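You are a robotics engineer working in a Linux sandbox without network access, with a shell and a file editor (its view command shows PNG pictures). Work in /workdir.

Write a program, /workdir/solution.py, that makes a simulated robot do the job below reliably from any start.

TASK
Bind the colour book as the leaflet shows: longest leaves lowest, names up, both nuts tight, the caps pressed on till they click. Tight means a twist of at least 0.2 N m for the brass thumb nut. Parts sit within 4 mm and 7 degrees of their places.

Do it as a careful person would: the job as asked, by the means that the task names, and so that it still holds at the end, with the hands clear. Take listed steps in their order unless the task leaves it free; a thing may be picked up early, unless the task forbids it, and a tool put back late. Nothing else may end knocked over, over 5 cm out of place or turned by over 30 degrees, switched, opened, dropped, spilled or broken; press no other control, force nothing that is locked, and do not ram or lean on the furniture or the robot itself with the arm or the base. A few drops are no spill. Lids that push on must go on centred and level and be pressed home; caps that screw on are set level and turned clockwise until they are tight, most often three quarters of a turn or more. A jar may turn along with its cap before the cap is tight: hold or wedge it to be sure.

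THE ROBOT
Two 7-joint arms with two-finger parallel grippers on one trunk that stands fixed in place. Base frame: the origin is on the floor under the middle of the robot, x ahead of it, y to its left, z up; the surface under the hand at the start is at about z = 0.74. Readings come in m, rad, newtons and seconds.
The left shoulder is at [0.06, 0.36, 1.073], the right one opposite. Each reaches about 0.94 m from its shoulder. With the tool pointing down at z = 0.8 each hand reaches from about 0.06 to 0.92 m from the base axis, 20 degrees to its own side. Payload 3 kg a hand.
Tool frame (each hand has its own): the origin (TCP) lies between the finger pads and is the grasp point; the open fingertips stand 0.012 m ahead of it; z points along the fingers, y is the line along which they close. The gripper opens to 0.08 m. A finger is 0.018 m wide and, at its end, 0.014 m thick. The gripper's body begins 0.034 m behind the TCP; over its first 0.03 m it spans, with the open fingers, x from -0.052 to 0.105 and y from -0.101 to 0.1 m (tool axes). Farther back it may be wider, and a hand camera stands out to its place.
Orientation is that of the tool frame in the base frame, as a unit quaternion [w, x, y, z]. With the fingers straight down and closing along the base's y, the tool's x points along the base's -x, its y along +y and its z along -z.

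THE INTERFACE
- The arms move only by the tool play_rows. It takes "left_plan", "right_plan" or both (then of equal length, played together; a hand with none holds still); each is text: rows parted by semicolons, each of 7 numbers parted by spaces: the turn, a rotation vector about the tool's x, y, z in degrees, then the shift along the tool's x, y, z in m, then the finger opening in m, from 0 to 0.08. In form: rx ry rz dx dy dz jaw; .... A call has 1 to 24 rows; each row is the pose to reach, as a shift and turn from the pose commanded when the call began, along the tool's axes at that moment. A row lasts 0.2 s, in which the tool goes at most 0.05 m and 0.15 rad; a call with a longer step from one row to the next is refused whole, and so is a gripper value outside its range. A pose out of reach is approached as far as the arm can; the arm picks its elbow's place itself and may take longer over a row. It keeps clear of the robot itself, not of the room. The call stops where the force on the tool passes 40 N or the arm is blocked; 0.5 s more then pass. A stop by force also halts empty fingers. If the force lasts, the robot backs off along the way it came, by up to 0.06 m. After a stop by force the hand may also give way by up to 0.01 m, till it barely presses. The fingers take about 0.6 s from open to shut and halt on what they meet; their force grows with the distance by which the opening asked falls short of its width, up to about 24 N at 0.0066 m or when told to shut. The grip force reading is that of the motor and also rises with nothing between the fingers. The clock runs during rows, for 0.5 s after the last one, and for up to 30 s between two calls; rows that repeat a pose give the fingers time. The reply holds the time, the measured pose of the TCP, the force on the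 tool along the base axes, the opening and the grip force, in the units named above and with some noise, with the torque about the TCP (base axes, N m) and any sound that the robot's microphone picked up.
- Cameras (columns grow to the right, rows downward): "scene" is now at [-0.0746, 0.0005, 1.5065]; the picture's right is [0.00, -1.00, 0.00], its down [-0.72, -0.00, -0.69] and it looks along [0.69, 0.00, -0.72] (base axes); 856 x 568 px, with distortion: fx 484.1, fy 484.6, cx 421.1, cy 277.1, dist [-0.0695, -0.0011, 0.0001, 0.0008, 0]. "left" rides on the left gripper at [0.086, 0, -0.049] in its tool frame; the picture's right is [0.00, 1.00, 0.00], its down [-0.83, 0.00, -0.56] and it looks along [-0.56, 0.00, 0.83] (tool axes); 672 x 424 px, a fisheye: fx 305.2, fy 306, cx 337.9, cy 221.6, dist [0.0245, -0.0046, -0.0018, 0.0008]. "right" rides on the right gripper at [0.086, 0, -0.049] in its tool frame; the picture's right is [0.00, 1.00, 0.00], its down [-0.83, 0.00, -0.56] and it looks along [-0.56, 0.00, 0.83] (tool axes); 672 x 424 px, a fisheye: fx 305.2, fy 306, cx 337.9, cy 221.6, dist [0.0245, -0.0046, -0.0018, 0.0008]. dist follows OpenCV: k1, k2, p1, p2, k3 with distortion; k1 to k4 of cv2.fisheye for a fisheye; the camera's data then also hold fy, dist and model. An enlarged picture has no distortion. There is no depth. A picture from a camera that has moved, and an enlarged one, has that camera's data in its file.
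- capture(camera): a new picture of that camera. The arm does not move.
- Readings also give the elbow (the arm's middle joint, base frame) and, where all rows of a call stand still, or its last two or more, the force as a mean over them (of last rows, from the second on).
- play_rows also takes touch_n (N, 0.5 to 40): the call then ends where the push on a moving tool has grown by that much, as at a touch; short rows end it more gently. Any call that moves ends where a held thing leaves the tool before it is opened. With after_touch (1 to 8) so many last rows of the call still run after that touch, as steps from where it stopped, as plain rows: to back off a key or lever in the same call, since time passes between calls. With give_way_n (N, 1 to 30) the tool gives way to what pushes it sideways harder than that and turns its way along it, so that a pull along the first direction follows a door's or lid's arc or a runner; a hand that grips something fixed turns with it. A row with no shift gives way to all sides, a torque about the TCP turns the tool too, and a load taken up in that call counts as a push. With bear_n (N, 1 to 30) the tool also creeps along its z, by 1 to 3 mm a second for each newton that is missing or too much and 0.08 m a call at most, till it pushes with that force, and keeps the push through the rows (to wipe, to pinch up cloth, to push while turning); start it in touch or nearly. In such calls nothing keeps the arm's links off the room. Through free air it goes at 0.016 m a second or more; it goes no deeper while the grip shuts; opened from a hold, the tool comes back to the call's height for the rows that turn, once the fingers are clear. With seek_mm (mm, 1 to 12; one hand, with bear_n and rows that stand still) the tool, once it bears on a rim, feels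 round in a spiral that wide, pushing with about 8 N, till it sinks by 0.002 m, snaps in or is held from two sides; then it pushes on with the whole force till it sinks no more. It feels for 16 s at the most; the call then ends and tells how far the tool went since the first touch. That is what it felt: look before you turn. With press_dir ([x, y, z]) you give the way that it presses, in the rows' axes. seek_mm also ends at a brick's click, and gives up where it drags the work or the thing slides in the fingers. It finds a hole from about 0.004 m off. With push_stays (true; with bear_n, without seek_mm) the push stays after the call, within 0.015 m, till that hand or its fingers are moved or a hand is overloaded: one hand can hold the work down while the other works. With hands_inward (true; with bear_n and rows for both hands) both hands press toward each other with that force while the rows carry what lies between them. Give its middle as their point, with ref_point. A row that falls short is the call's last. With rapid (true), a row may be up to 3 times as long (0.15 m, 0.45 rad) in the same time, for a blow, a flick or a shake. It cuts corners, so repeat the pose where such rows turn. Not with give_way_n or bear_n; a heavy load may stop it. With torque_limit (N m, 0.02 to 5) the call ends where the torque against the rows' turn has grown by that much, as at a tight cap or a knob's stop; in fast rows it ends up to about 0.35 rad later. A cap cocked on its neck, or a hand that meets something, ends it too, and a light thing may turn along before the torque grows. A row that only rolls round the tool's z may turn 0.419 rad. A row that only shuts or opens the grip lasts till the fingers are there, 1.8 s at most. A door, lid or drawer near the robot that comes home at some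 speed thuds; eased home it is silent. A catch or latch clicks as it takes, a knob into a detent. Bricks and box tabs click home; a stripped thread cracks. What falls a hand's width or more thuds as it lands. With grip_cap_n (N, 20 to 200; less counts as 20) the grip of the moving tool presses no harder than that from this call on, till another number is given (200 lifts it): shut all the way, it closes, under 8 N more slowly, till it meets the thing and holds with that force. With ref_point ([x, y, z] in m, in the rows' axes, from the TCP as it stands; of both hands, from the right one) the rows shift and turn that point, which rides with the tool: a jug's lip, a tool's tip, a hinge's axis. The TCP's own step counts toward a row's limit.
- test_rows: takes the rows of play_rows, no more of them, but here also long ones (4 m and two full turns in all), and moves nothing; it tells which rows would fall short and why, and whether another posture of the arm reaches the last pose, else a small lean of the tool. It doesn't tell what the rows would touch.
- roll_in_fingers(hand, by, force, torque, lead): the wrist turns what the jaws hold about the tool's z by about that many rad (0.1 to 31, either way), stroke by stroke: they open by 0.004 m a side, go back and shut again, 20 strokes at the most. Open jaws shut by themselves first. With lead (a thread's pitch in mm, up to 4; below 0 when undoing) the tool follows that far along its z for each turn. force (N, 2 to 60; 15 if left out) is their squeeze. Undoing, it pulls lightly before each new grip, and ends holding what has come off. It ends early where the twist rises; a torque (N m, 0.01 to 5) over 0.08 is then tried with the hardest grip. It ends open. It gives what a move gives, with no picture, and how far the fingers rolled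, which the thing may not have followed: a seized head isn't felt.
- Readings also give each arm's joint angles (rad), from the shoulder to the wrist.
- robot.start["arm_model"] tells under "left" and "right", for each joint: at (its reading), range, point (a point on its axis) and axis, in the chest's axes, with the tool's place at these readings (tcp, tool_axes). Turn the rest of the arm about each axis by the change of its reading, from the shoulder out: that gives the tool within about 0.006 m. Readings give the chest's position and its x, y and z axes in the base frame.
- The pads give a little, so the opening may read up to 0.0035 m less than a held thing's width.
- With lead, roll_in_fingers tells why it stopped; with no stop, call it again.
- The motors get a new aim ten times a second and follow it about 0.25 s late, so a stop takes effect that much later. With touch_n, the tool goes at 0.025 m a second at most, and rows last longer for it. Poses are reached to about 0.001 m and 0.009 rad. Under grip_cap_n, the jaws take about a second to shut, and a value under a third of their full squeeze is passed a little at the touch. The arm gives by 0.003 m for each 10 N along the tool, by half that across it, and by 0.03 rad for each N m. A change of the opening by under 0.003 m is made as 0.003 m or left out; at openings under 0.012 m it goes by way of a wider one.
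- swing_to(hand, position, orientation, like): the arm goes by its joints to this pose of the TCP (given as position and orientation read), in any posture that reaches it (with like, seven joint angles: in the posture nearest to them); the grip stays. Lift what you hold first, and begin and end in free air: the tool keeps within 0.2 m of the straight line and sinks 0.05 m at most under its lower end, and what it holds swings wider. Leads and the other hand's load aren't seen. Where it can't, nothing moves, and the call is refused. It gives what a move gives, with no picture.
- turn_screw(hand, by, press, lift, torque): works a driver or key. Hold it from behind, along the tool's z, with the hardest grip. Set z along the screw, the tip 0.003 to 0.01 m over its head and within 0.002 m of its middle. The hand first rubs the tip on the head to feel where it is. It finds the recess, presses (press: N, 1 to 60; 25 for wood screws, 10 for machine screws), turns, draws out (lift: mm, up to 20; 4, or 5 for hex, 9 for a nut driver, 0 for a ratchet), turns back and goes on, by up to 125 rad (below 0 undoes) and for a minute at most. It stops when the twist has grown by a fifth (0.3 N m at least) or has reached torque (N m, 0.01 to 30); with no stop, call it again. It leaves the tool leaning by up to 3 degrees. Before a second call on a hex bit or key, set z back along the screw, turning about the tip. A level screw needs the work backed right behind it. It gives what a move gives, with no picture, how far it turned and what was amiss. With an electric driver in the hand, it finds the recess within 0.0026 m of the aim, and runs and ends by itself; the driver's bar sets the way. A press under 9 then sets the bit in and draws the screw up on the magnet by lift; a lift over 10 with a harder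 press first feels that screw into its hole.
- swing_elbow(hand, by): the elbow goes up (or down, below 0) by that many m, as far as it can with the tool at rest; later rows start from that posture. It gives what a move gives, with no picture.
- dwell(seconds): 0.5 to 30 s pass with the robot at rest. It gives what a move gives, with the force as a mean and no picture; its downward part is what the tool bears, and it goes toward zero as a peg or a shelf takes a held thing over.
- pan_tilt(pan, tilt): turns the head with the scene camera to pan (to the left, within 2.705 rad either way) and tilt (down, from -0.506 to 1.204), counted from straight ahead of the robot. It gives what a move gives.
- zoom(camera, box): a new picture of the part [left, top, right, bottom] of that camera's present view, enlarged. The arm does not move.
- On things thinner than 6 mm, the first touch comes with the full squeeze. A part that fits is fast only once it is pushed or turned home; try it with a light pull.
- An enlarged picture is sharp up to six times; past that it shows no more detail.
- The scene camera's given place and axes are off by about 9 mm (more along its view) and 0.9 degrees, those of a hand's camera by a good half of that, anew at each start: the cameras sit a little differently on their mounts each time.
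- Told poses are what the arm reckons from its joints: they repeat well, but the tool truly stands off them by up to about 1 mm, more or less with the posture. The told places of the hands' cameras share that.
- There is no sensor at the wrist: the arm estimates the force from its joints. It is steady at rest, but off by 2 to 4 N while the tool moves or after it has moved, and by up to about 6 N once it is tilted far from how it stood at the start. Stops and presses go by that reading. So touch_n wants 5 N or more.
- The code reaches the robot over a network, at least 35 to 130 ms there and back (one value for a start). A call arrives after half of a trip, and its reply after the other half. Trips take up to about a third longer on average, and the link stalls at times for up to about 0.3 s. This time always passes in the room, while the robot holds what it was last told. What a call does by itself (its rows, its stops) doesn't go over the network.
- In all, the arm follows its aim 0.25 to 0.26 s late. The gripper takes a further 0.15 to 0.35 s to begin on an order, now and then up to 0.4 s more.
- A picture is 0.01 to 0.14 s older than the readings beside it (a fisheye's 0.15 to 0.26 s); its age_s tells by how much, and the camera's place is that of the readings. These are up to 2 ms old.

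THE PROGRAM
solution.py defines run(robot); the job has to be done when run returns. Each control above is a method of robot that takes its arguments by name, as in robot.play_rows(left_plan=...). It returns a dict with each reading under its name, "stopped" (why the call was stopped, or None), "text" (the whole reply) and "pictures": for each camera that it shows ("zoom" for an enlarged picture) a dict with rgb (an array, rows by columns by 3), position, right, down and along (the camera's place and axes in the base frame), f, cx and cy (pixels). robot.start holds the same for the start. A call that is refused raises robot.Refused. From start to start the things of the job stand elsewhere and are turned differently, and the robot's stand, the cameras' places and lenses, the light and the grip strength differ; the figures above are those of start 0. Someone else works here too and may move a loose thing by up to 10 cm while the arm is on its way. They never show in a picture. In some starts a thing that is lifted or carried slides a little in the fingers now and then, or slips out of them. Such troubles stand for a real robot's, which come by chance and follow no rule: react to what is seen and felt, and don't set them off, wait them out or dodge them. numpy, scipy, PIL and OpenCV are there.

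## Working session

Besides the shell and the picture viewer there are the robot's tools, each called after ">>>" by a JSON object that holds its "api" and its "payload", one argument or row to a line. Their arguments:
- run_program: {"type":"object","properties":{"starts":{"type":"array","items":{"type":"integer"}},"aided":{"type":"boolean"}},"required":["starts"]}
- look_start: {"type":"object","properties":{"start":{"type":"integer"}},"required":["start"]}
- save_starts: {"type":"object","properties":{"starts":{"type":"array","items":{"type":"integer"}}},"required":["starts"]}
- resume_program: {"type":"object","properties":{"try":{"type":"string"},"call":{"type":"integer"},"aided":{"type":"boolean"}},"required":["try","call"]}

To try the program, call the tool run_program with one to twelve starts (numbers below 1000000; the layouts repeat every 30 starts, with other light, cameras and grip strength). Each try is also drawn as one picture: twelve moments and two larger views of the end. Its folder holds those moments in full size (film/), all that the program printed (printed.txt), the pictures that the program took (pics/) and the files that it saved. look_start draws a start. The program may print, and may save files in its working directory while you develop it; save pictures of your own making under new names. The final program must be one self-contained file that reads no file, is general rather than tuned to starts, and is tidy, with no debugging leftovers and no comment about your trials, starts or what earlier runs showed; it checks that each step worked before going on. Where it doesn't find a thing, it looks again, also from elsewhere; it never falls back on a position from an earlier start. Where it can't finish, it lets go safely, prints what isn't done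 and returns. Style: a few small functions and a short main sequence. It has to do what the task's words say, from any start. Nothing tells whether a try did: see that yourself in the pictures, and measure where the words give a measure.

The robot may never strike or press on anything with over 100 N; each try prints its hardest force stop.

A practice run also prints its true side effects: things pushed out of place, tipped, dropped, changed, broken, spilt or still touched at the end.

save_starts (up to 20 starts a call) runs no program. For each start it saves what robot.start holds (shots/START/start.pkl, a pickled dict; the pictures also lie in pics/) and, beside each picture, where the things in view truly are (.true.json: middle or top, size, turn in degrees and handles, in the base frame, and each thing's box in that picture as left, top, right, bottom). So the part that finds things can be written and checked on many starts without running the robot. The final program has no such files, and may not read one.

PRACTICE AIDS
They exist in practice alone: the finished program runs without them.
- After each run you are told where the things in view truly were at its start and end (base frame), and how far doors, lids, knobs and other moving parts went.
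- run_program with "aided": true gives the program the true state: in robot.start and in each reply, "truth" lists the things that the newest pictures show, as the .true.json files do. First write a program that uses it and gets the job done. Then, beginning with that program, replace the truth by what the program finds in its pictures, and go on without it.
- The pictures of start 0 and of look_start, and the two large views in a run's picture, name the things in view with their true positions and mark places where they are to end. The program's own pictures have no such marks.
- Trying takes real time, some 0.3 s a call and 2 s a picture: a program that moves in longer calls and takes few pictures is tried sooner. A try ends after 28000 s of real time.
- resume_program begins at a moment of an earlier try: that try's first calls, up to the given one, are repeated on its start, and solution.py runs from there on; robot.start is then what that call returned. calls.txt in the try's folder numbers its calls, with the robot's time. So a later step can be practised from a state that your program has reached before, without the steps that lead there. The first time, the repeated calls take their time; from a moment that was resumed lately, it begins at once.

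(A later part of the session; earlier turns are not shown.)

View /workdir/runs/001_start0/pics/001_zoom.png

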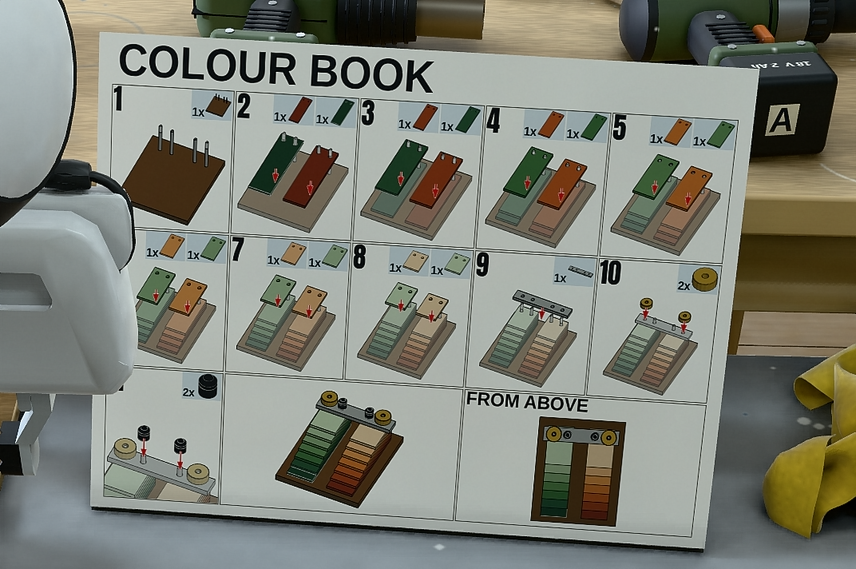

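View /workdir/runs/001_start0/pics/002_zoom.png

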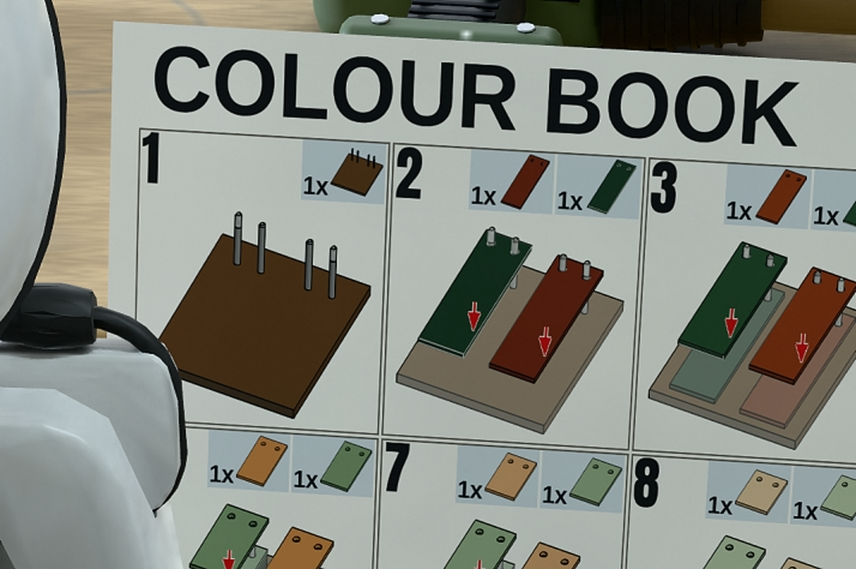

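View /workdir/runs/001_start0/pics/003_zoom.png

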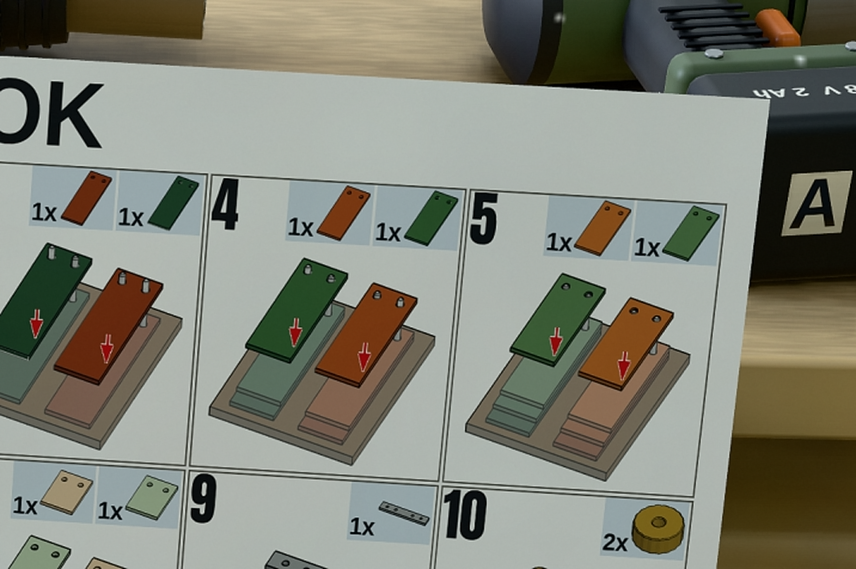

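View /workdir/runs/001_start0/pics/004_zoom.png

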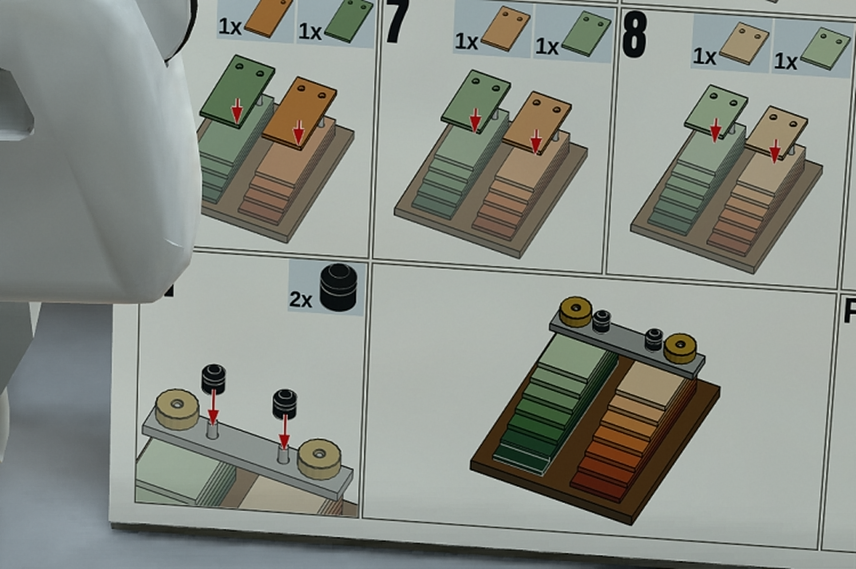

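View /workdir/runs/001_start0/pics/005_zoom.png

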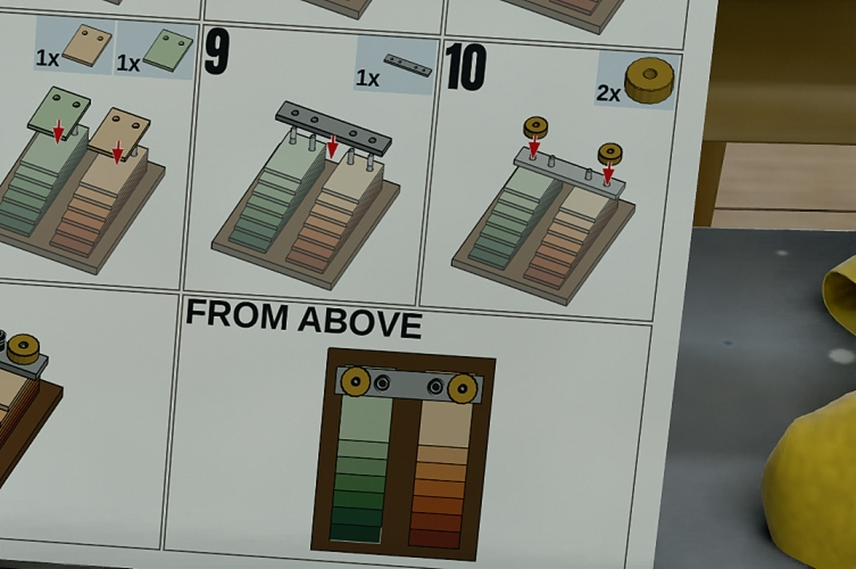

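View /workdir/runs/001_start0/pics/006_zoom.png

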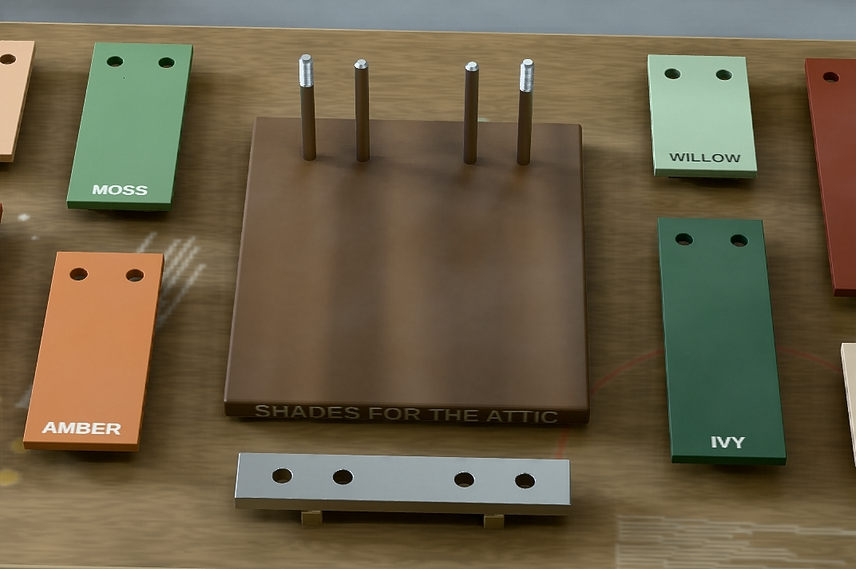

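View /workdir/runs/001_start0/pics/007_zoom.png

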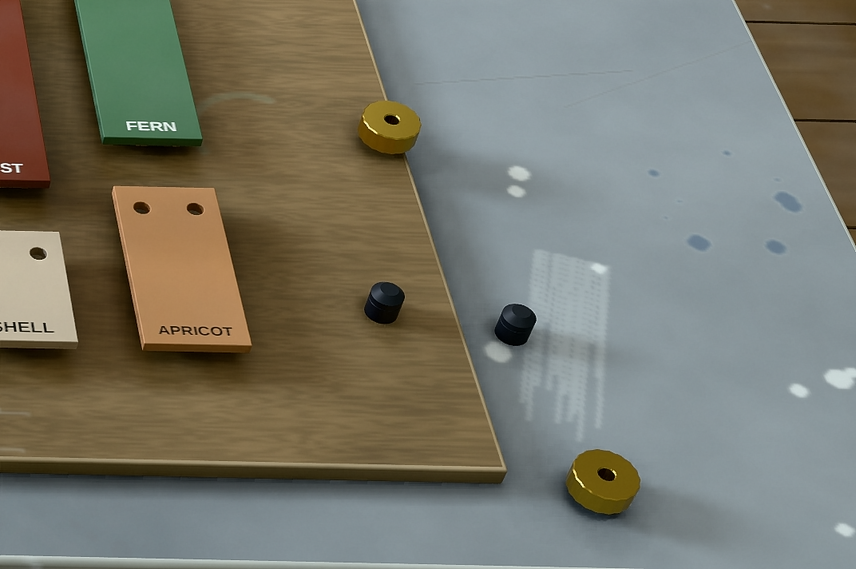

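View /workdir/runs/001_start0/pics/008_zoom.png

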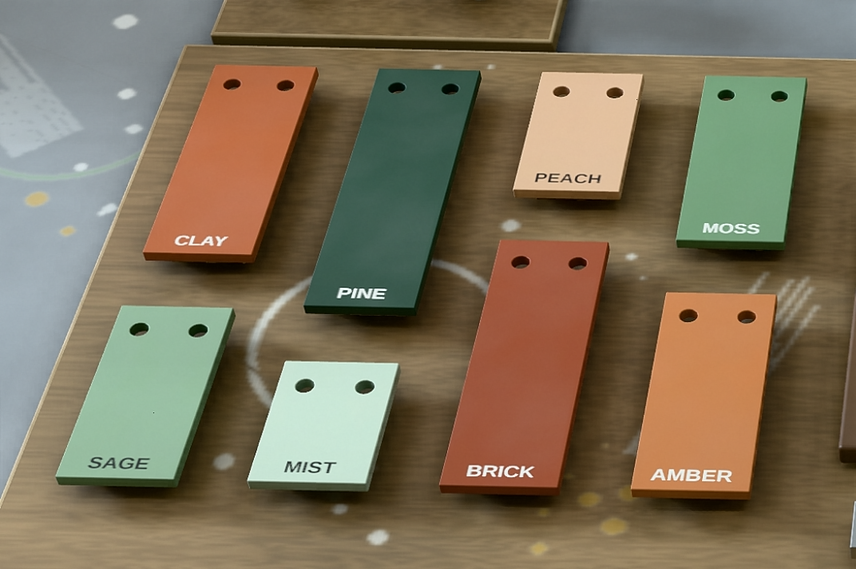

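```bash
cd /workdir; ls shots/1/pics; cat > /tmp/m.py <<'EOF'
import cv2,numpy as np,sys,pickle,json
ims=[]
for s in range(12):
    d=pickle.load(open(f'shots/{s}/start.pkl','rb'))
    im=d['pictures']['scene']['rgb'][:,:,::-1]
    ims.append(im[30:380,110:750])
    t=json.load(open(f'shots/{s}/pics/000_scene.true.json'))['things']
    print(s,d['left_position'],d['right_position'],d['chest position'],d['head pan, tilt'], d['pictures']['scene']['position'])
    print('  ',[(x['name'].split()[0],x['centre'],x['yaw']) for x in t])
for k in range(2):
    a=ims[k*6:k*6+6]
    cv2.imwrite(f'/tmp/m{k}.png',np.vstack([np.hstack(a[i*2:i*2+2]) for i in range(3)]))
EOF
python3 /tmp/m.py
```

```text
000_left.json
000_left.png
000_left.true.json
000_right.json
000_right.png
000_right.true.json
000_scene.json
000_scene.png
000_scene.true.json
0 [0.6024, 0.1937, 1.0499] [0.6068, -0.3208, 1.0343] [0.0001, 0.0, 1.073] [0.005, 0.803] [-7.4600e-02  5.0000e-04  1.5065e+00]
   [('clay', [0.796, 0.372, 0.759], -90.0), ('sage', [0.653, 0.372, 0.759], -90.0), ('pine', [0.781, 0.298, 0.759], -90.0), ('mist', [0.638, 0.298, 0.759], -90.0), ('peach', [0.819, 0.224, 0.759], -90.0), ('brick', [0.676, 0.224, 0.759], -90.0), ('moss', [0.804, 0.15, 0.759], -90.0), ('amber', [0.661, 0.15, 0.759], -90.0), ('willow', [0.818, -0.11, 0.759], -90.0), ('ivy', [0.675, -0.11, 0.759], -90.0), ('rust', [0.781, -0.184, 0.759], -90.0), ('shell', [0.638, -0.184, 0.759], -90.0), ('fern', [0.796, -0.258, 0.759], -90.0), ('apricot', [0.653, -0.258, 0.759], -90.0), ('clamp', [0.588, 0.02, 0.76], -90.0), ('brass', [0.747, -0.371, 0.756], 157.0)]
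1 [0.5648, 0.2192, 1.0554] [0.4892, -0.209, 1.0584] [-0.0, -0.0, 1.0729] [-0.019, 0.778] [-0.0732 -0.0018  1.5087]
   [('clay', [0.796, 0.322, 0.759], -90.0), ('sage', [0.653, 0.322, 0.759], -90.0), ('pine', [0.781, 0.248, 0.759], -90.0), ('mist', [0.638, 0.248, 0.759], -90.0), ('peach', [0.819, 0.174, 0.759], -90.0), ('brick', [0.676, 0.174, 0.759], -90.0), ('moss', [0.804, 0.1, 0.759], -90.0), ('amber', [0.661, 0.1, 0.759], -90.0), ('willow', [0.818, -0.16, 0.759], -90.0), ('ivy', [0.675, -0.16, 0.759], -90.0), ('rust', [0.781, -0.234, 0.759], -90.0), ('shell', [0.638, -0.234, 0.759], -90.0), ('fern', [0.796, -0.308, 0.759], -90.0), ('apricot', [0.653, -0.308, 0.759], -90.0), ('clamp', [0.588, -0.03, 0.76], -90.0), ('brass', [0.754, -0.488, 0.747], -30.0)]
2 [0.5547, 0.3234, 1.0785] [0.5652, -0.2009, 1.0653] [-0.0001, 0.0, 1.0731] [0.026, 0.747] [-0.0717  0.0025  1.5115]
   [('clay', [0.846, 0.422, 0.759], -90.0), ('sage', [0.703, 0.422, 0.759], -90.0), ('pine', [0.831, 0.348, 0.759], -90.0), ('mist', [0.688, 0.348, 0.759], -90.0), ('peach', [0.869, 0.274, 0.759], -90.0), ('brick', [0.726, 0.274, 0.759], -90.0), ('moss', [0.854, 0.2, 0.759], -90.0), ('amber', [0.711, 0.2, 0.759], -90.0), ('willow', [0.868, -0.06, 0.759], -90.0), ('ivy', [0.725, -0.06, 0.759], -90.0), ('rust', [0.831, -0.134, 0.759], -90.0), ('shell', [0.688, -0.134, 0.759], -90.0), ('fern', [0.846, -0.208, 0.759], -90.0), ('apricot', [0.703, -0.208, 0.759], -90.0), ('clamp', [0.638, 0.07, 0.76], -90.0), ('brass', [0.86, -0.339, 0.751], 54.0)]
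3 [0.6797, 0.119, 1.0183] [0.5012, -0.3744, 1.0518] [-0.0001, 0.0, 1.073] [-0.03, 0.813] [-0.0752 -0.0027  1.5055]
   [('clay', [0.796, 0.272, 0.759], -90.0), ('sage', [0.653, 0.272, 0.759], -90.0), ('pine', [0.781, 0.198, 0.759], -90.0), ('mist', [0.638, 0.198, 0.759], -90.0), ('peach', [0.819, 0.124, 0.759], -90.0), ('brick', [0.676, 0.124, 0.759], -90.0), ('moss', [0.804, 0.05, 0.759], -90.0), ('amber', [0.661, 0.05, 0.759], -90.0), ('willow', [0.818, -0.21, 0.759], -90.0), ('ivy', [0.675, -0.21, 0.759], -90.0), ('rust', [0.781, -0.284, 0.759], -90.0), ('shell', [0.638, -0.284, 0.759], -90.0), ('fern', [0.796, -0.358, 0.759], -90.0), ('apricot', [0.653, -0.358, 0.759], -90.0), ('clamp', [0.588, -0.08, 0.76], -90.0), ('brass', [0.686, -0.528, 0.747], 53.0)]
4 [0.5805, 0.1961, 1.0388] [0.5508, -0.3652, 1.0655] [0.0001, -0.0001, 1.073] [-0.15, 0.768] [-0.0737 -0.0136  1.5096]
   [('clay', [0.796, 0.272, 0.759], -90.0), ('sage', [0.653, 0.272, 0.759], -90.0), ('pine', [0.781, 0.198, 0.759], -90.0), ('mist', [0.638, 0.198, 0.759], -90.0), ('peach', [0.819, 0.124, 0.759], -90.0), ('brick', [0.675, 0.124, 0.759], -90.0), ('moss', [0.804, 0.05, 0.759], -90.0), ('amber', [0.661, 0.05, 0.759], -90.0), ('willow', [0.819, -0.21, 0.759], -90.0), ('ivy', [0.675, -0.21, 0.759], -90.0), ('rust', [0.781, -0.284, 0.759], -90.0), ('shell', [0.638, -0.284, 0.759], -90.0), ('fern', [0.796, -0.358, 0.759], -90.0), ('apricot', [0.653, -0.358, 0.759], -90.0), ('clamp', [0.588, -0.08, 0.76], -90.0), ('brass', [0.78, -0.435, 0.756], 30.0)]
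5 [0.5111, 0.2682, 1.0676] [0.4507, -0.7344, 0.9966] [-0.0002, -0.0002, 1.073] [-0.017, 0.757] [-0.0722 -0.0016  1.5105]
   [('clay', [0.796, 0.372, 0.759], -90.0), ('sage', [0.653, 0.372, 0.759], -90.0), ('pine', [0.781, 0.298, 0.759], -90.0), ('mist', [0.638, 0.298, 0.759], -90.0), ('peach', [0.819, 0.224, 0.759], -90.0), ('brick', [0.676, 0.224, 0.759], -90.0), ('moss', [0.804, 0.15, 0.759], -90.0), ('amber', [0.661, 0.15, 0.759], -90.0), ('willow', [0.818, -0.11, 0.759], -90.0), ('ivy', [0.675, -0.11, 0.759], -90.0), ('rust', [0.781, -0.184, 0.759], -90.0), ('shell', [0.638, -0.184, 0.759], -90.0), ('fern', [0.796, -0.258, 0.759], -90.0), ('apricot', [0.653, -0.258, 0.759], -90.0), ('clamp', [0.588, 0.02, 0.76], -90.0), ('brass', [0.904, -0.265, 0.752], 89.0)]
6 [0.6139, 0.2021, 1.0616] [0.5477, -0.2402, 1.0448] [0.0, -0.0001, 1.0727] [0.042, 0.749] [-0.0717  0.0039  1.5114]
   [('clay', [0.796, 0.372, 0.759], -90.0), ('sage', [0.653, 0.372, 0.759], -90.0), ('pine', [0.781, 0.298, 0.759], -90.0), ('mist', [0.638, 0.298, 0.759], -90.0), ('peach', [0.819, 0.224, 0.759], -90.0), ('brick', [0.676, 0.224, 0.759], -90.0), ('moss', [0.804, 0.15, 0.759], -90.0), ('amber', [0.661, 0.15, 0.759], -90.0), ('willow', [0.818, -0.11, 0.759], -90.0), ('ivy', [0.675, -0.11, 0.759], -90.0), ('rust', [0.781, -0.184, 0.759], -90.0), ('shell', [0.638, -0.184, 0.759], -90.0), ('fern', [0.796, -0.258, 0.759], -90.0), ('apricot', [0.653, -0.258, 0.759], -90.0), ('clamp', [0.588, 0.02, 0.76], -90.0), ('brass', [0.791, -0.373, 0.756], 151.0)]
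7 [0.495, 0.1886, 1.0583] [0.4828, -0.2225, 1.0531] [-0.0001, 0.0, 1.073] [-0.024, 0.778] [-0.0733 -0.0021  1.5087]
   [('clay', [0.796, 0.322, 0.759], -90.0), ('sage', [0.653, 0.322, 0.759], -90.0), ('pine', [0.781, 0.248, 0.759], -90.0), ('mist', [0.638, 0.248, 0.759], -90.0), ('peach', [0.819, 0.174, 0.759], -90.0), ('brick', [0.676, 0.174, 0.759], -90.0), ('moss', [0.804, 0.1, 0.759], -90.0), ('amber', [0.661, 0.1, 0.759], -90.0), ('willow', [0.818, -0.16, 0.759], -90.0), ('ivy', [0.675, -0.16, 0.759], -90.0), ('rust', [0.781, -0.234, 0.759], -90.0), ('shell', [0.638, -0.234, 0.759], -90.0), ('fern', [0.796, -0.308, 0.759], -90.0), ('apricot', [0.653, -0.308, 0.759], -90.0), ('clamp', [0.588, -0.03, 0.76], -90.0), ('brass', [0.766, -0.49, 0.747], 140.0)]
8 [0.5439, 0.2103, 1.0034] [0.5329, -0.2395, 1.0415] [0.0001, 0.0, 1.0729] [0.026, 0.775] [-0.0731  0.0024  1.5089]
   [('clay', [0.796, 0.322, 0.759], -90.0), ('sage', [0.653, 0.322, 0.759], -90.0), ('pine', [0.781, 0.248, 0.759], -90.0), ('mist', [0.638, 0.248, 0.759], -90.0), ('peach', [0.819, 0.174, 0.759], -90.0), ('brick', [0.676, 0.174, 0.759], -90.0), ('moss', [0.804, 0.1, 0.759], -90.0), ('amber', [0.661, 0.1, 0.759], -90.0), ('willow', [0.818, -0.16, 0.759], -90.0), ('ivy', [0.675, -0.16, 0.759], -90.0), ('rust', [0.781, -0.234, 0.759], -90.0), ('shell', [0.638, -0.234, 0.759], -90.0), ('fern', [0.796, -0.308, 0.759], -90.0), ('apricot', [0.653, -0.308, 0.759], -90.0), ('clamp', [0.588, -0.03, 0.76], -90.0), ('brass', [0.798, -0.364, 0.756], 178.0)]
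9 [0.512, 0.2057, 1.0957] [0.609, -0.2637, 1.0737] [0.0001, -0.0001, 1.0732] [0.028, 0.764] [-0.0726  0.0026  1.5099]
   [('clay', [0.796, 0.422, 0.759], -90.0), ('sage', [0.653, 0.422, 0.759], -90.0), ('pine', [0.781, 0.348, 0.759], -90.0), ('mist', [0.638, 0.348, 0.759], -90.0), ('peach', [0.819, 0.274, 0.759], -90.0), ('brick', [0.676, 0.274, 0.759], -90.0), ('moss', [0.804, 0.2, 0.759], -90.0), ('amber', [0.661, 0.2, 0.759], -90.0), ('willow', [0.818, -0.06, 0.759], -90.0), ('ivy', [0.675, -0.06, 0.759], -90.0), ('rust', [0.781, -0.134, 0.759], -90.0), ('shell', [0.638, -0.134, 0.759], -90.0), ('fern', [0.796, -0.208, 0.759], -90.0), ('apricot', [0.653, -0.208, 0.759], -90.0), ('clamp', [0.588, 0.07, 0.76], -90.0), ('brass', [0.75, -0.377, 0.747], -163.0)]
10 [0.4754, 0.1957, 1.0416] [0.4944, -0.2518, 1.0754] [-0.0, -0.0001, 1.0729] [-0.106, 0.784] [-0.0741 -0.0096  1.5082]
   [('clay', [0.796, 0.322, 0.759], -90.0), ('sage', [0.653, 0.322, 0.759], -90.0), ('pine', [0.781, 0.248, 0.759], -90.0), ('mist', [0.638, 0.248, 0.759], -90.0), ('peach', [0.819, 0.174, 0.759], -90.0), ('brick', [0.676, 0.174, 0.759], -90.0), ('moss', [0.804, 0.1, 0.759], -90.0), ('amber', [0.661, 0.1, 0.759], -90.0), ('willow', [0.818, -0.16, 0.759], -90.0), ('ivy', [0.675, -0.16, 0.759], -90.0), ('rust', [0.781, -0.234, 0.759], -90.0), ('shell', [0.638, -0.234, 0.759], -90.0), ('fern', [0.796, -0.308, 0.759], -90.0), ('apricot', [0.653, -0.308, 0.759], -90.0), ('clamp', [0.588, -0.03, 0.76], -90.0), ('brass', [0.575, -0.376, 0.756], 63.0)]
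11 [0.6421, 0.2222, 1.0128] [0.5053, -0.2462, 0.9968] [-0.0001, 0.0, 1.0729] [0.01, 0.775] [-7.310e-02  8.000e-04  1.509e+00]
   [('clay', [0.796, 0.372, 0.759], -90.0), ('sage', [0.653, 0.372, 0.759], -90.0), ('pine', [0.781, 0.298, 0.759], -90.0), ('mist', [0.638, 0.298, 0.759], -90.0), ('peach', [0.819, 0.224, 0.759], -90.0), ('brick', [0.675, 0.224, 0.759], -90.0), ('moss', [0.803, 0.15, 0.759], -90.0), ('amber', [0.66, 0.15, 0.759], -90.0), ('willow', [0.819, -0.11, 0.759], -90.0), ('ivy', [0.675, -0.11, 0.759], -90.0), ('rust', [0.781, -0.184, 0.759], -90.0), ('shell', [0.638, -0.184, 0.759], -90.0), ('fern', [0.796, -0.258, 0.759], -90.0), ('apricot', [0.653, -0.258, 0.759], -90.0), ('clamp', [0.588, 0.02, 0.76], -90.0), ('brass', [0.899, -0.196, 0.75], 74.0)]
```

View /tmp/m0.png

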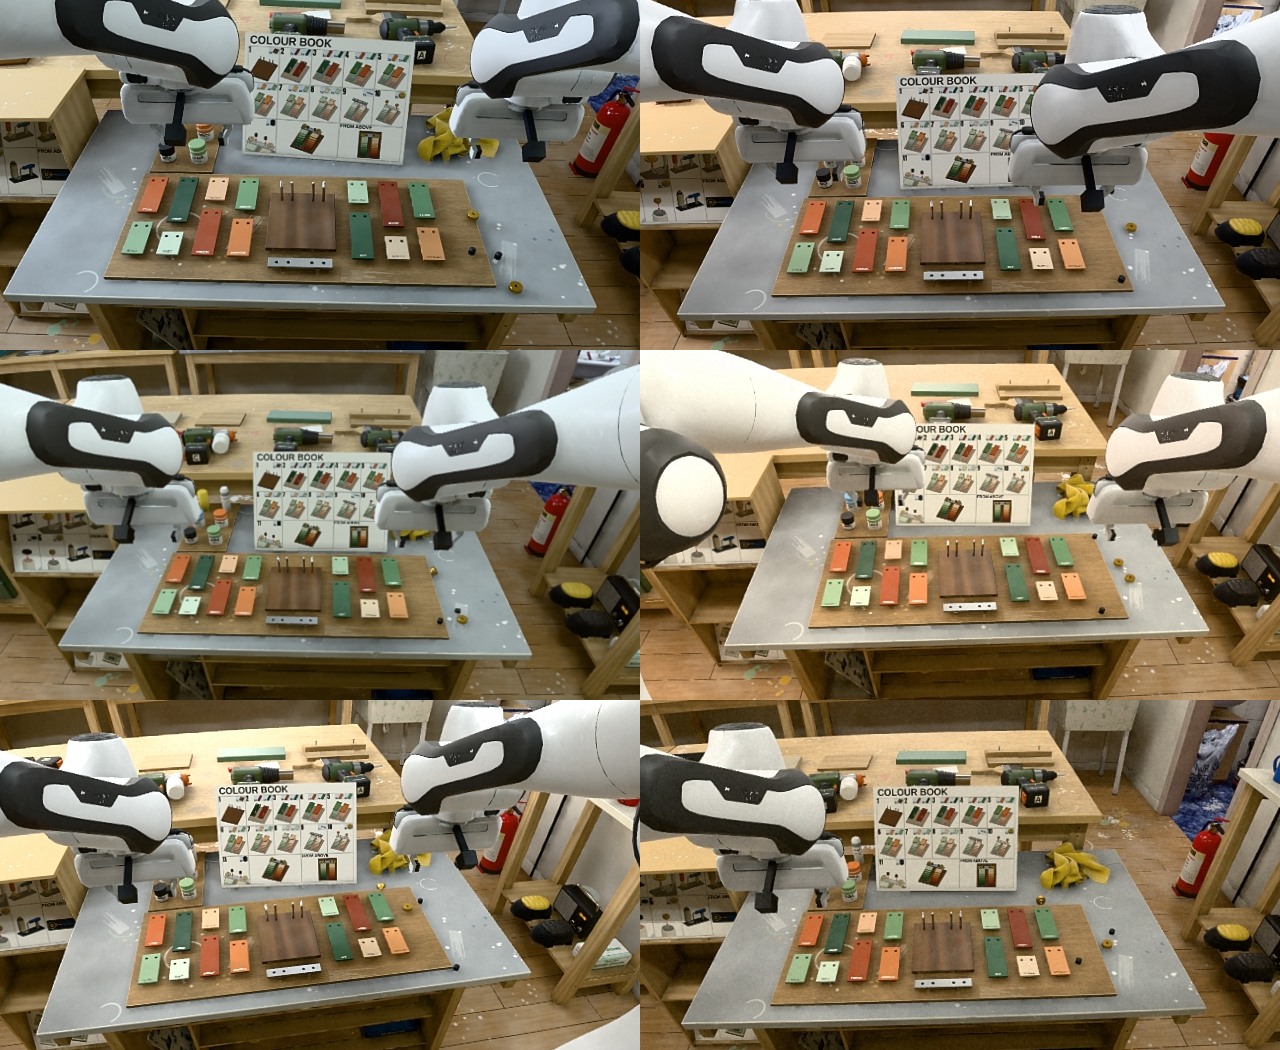

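View /tmp/m1.png

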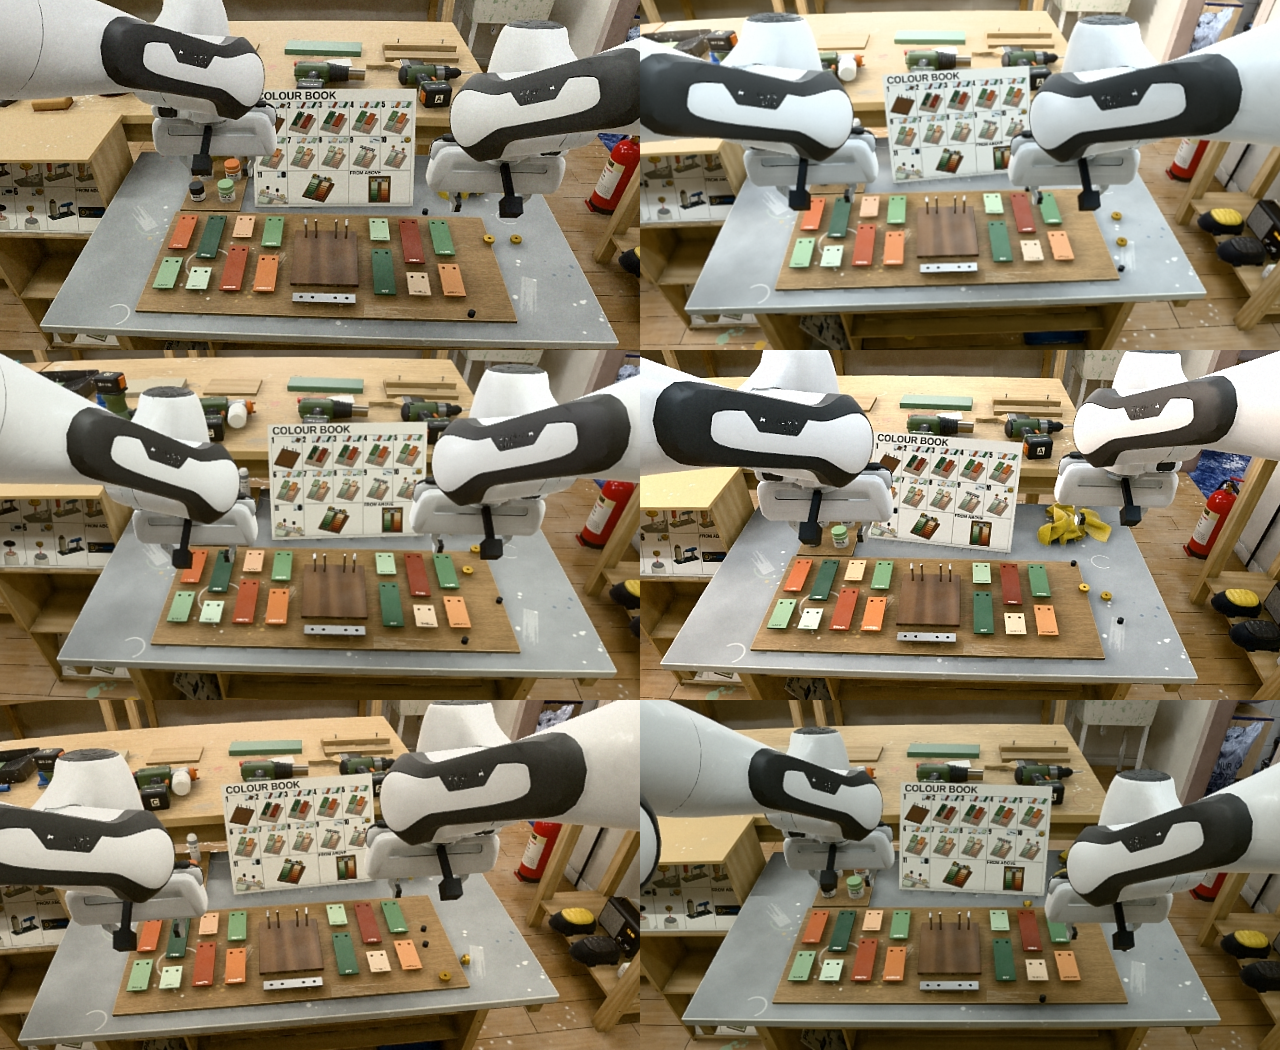

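```bash
cd /workdir; cat > solution.py <<'EOF'
import numpy as np
def run(robot):
    s=robot.start
    print({k:v for k,v in s.items() if k not in('text','pictures','arm_model','truth')})
    up="0 0 0 0 0 -0.04 0.08; 0 0 0 0 0 -0.08 0.08; 0 0 0 0.04 0 -0.08 0.08;0 0 0 0.04 -0.04 -0.08 0.08;0 0 0 0.04 -0.08 -0.08 0.08;0 0 0 0.04 -0.12 -0.08 0.08"
    r=robot.play_rows(right_plan=up)
    print(r['text'], r.get('pictures',{}).keys())
    r=robot.zoom(camera='scene', box=[500,170,740,350])
EOF
```

```text
(no output)
```

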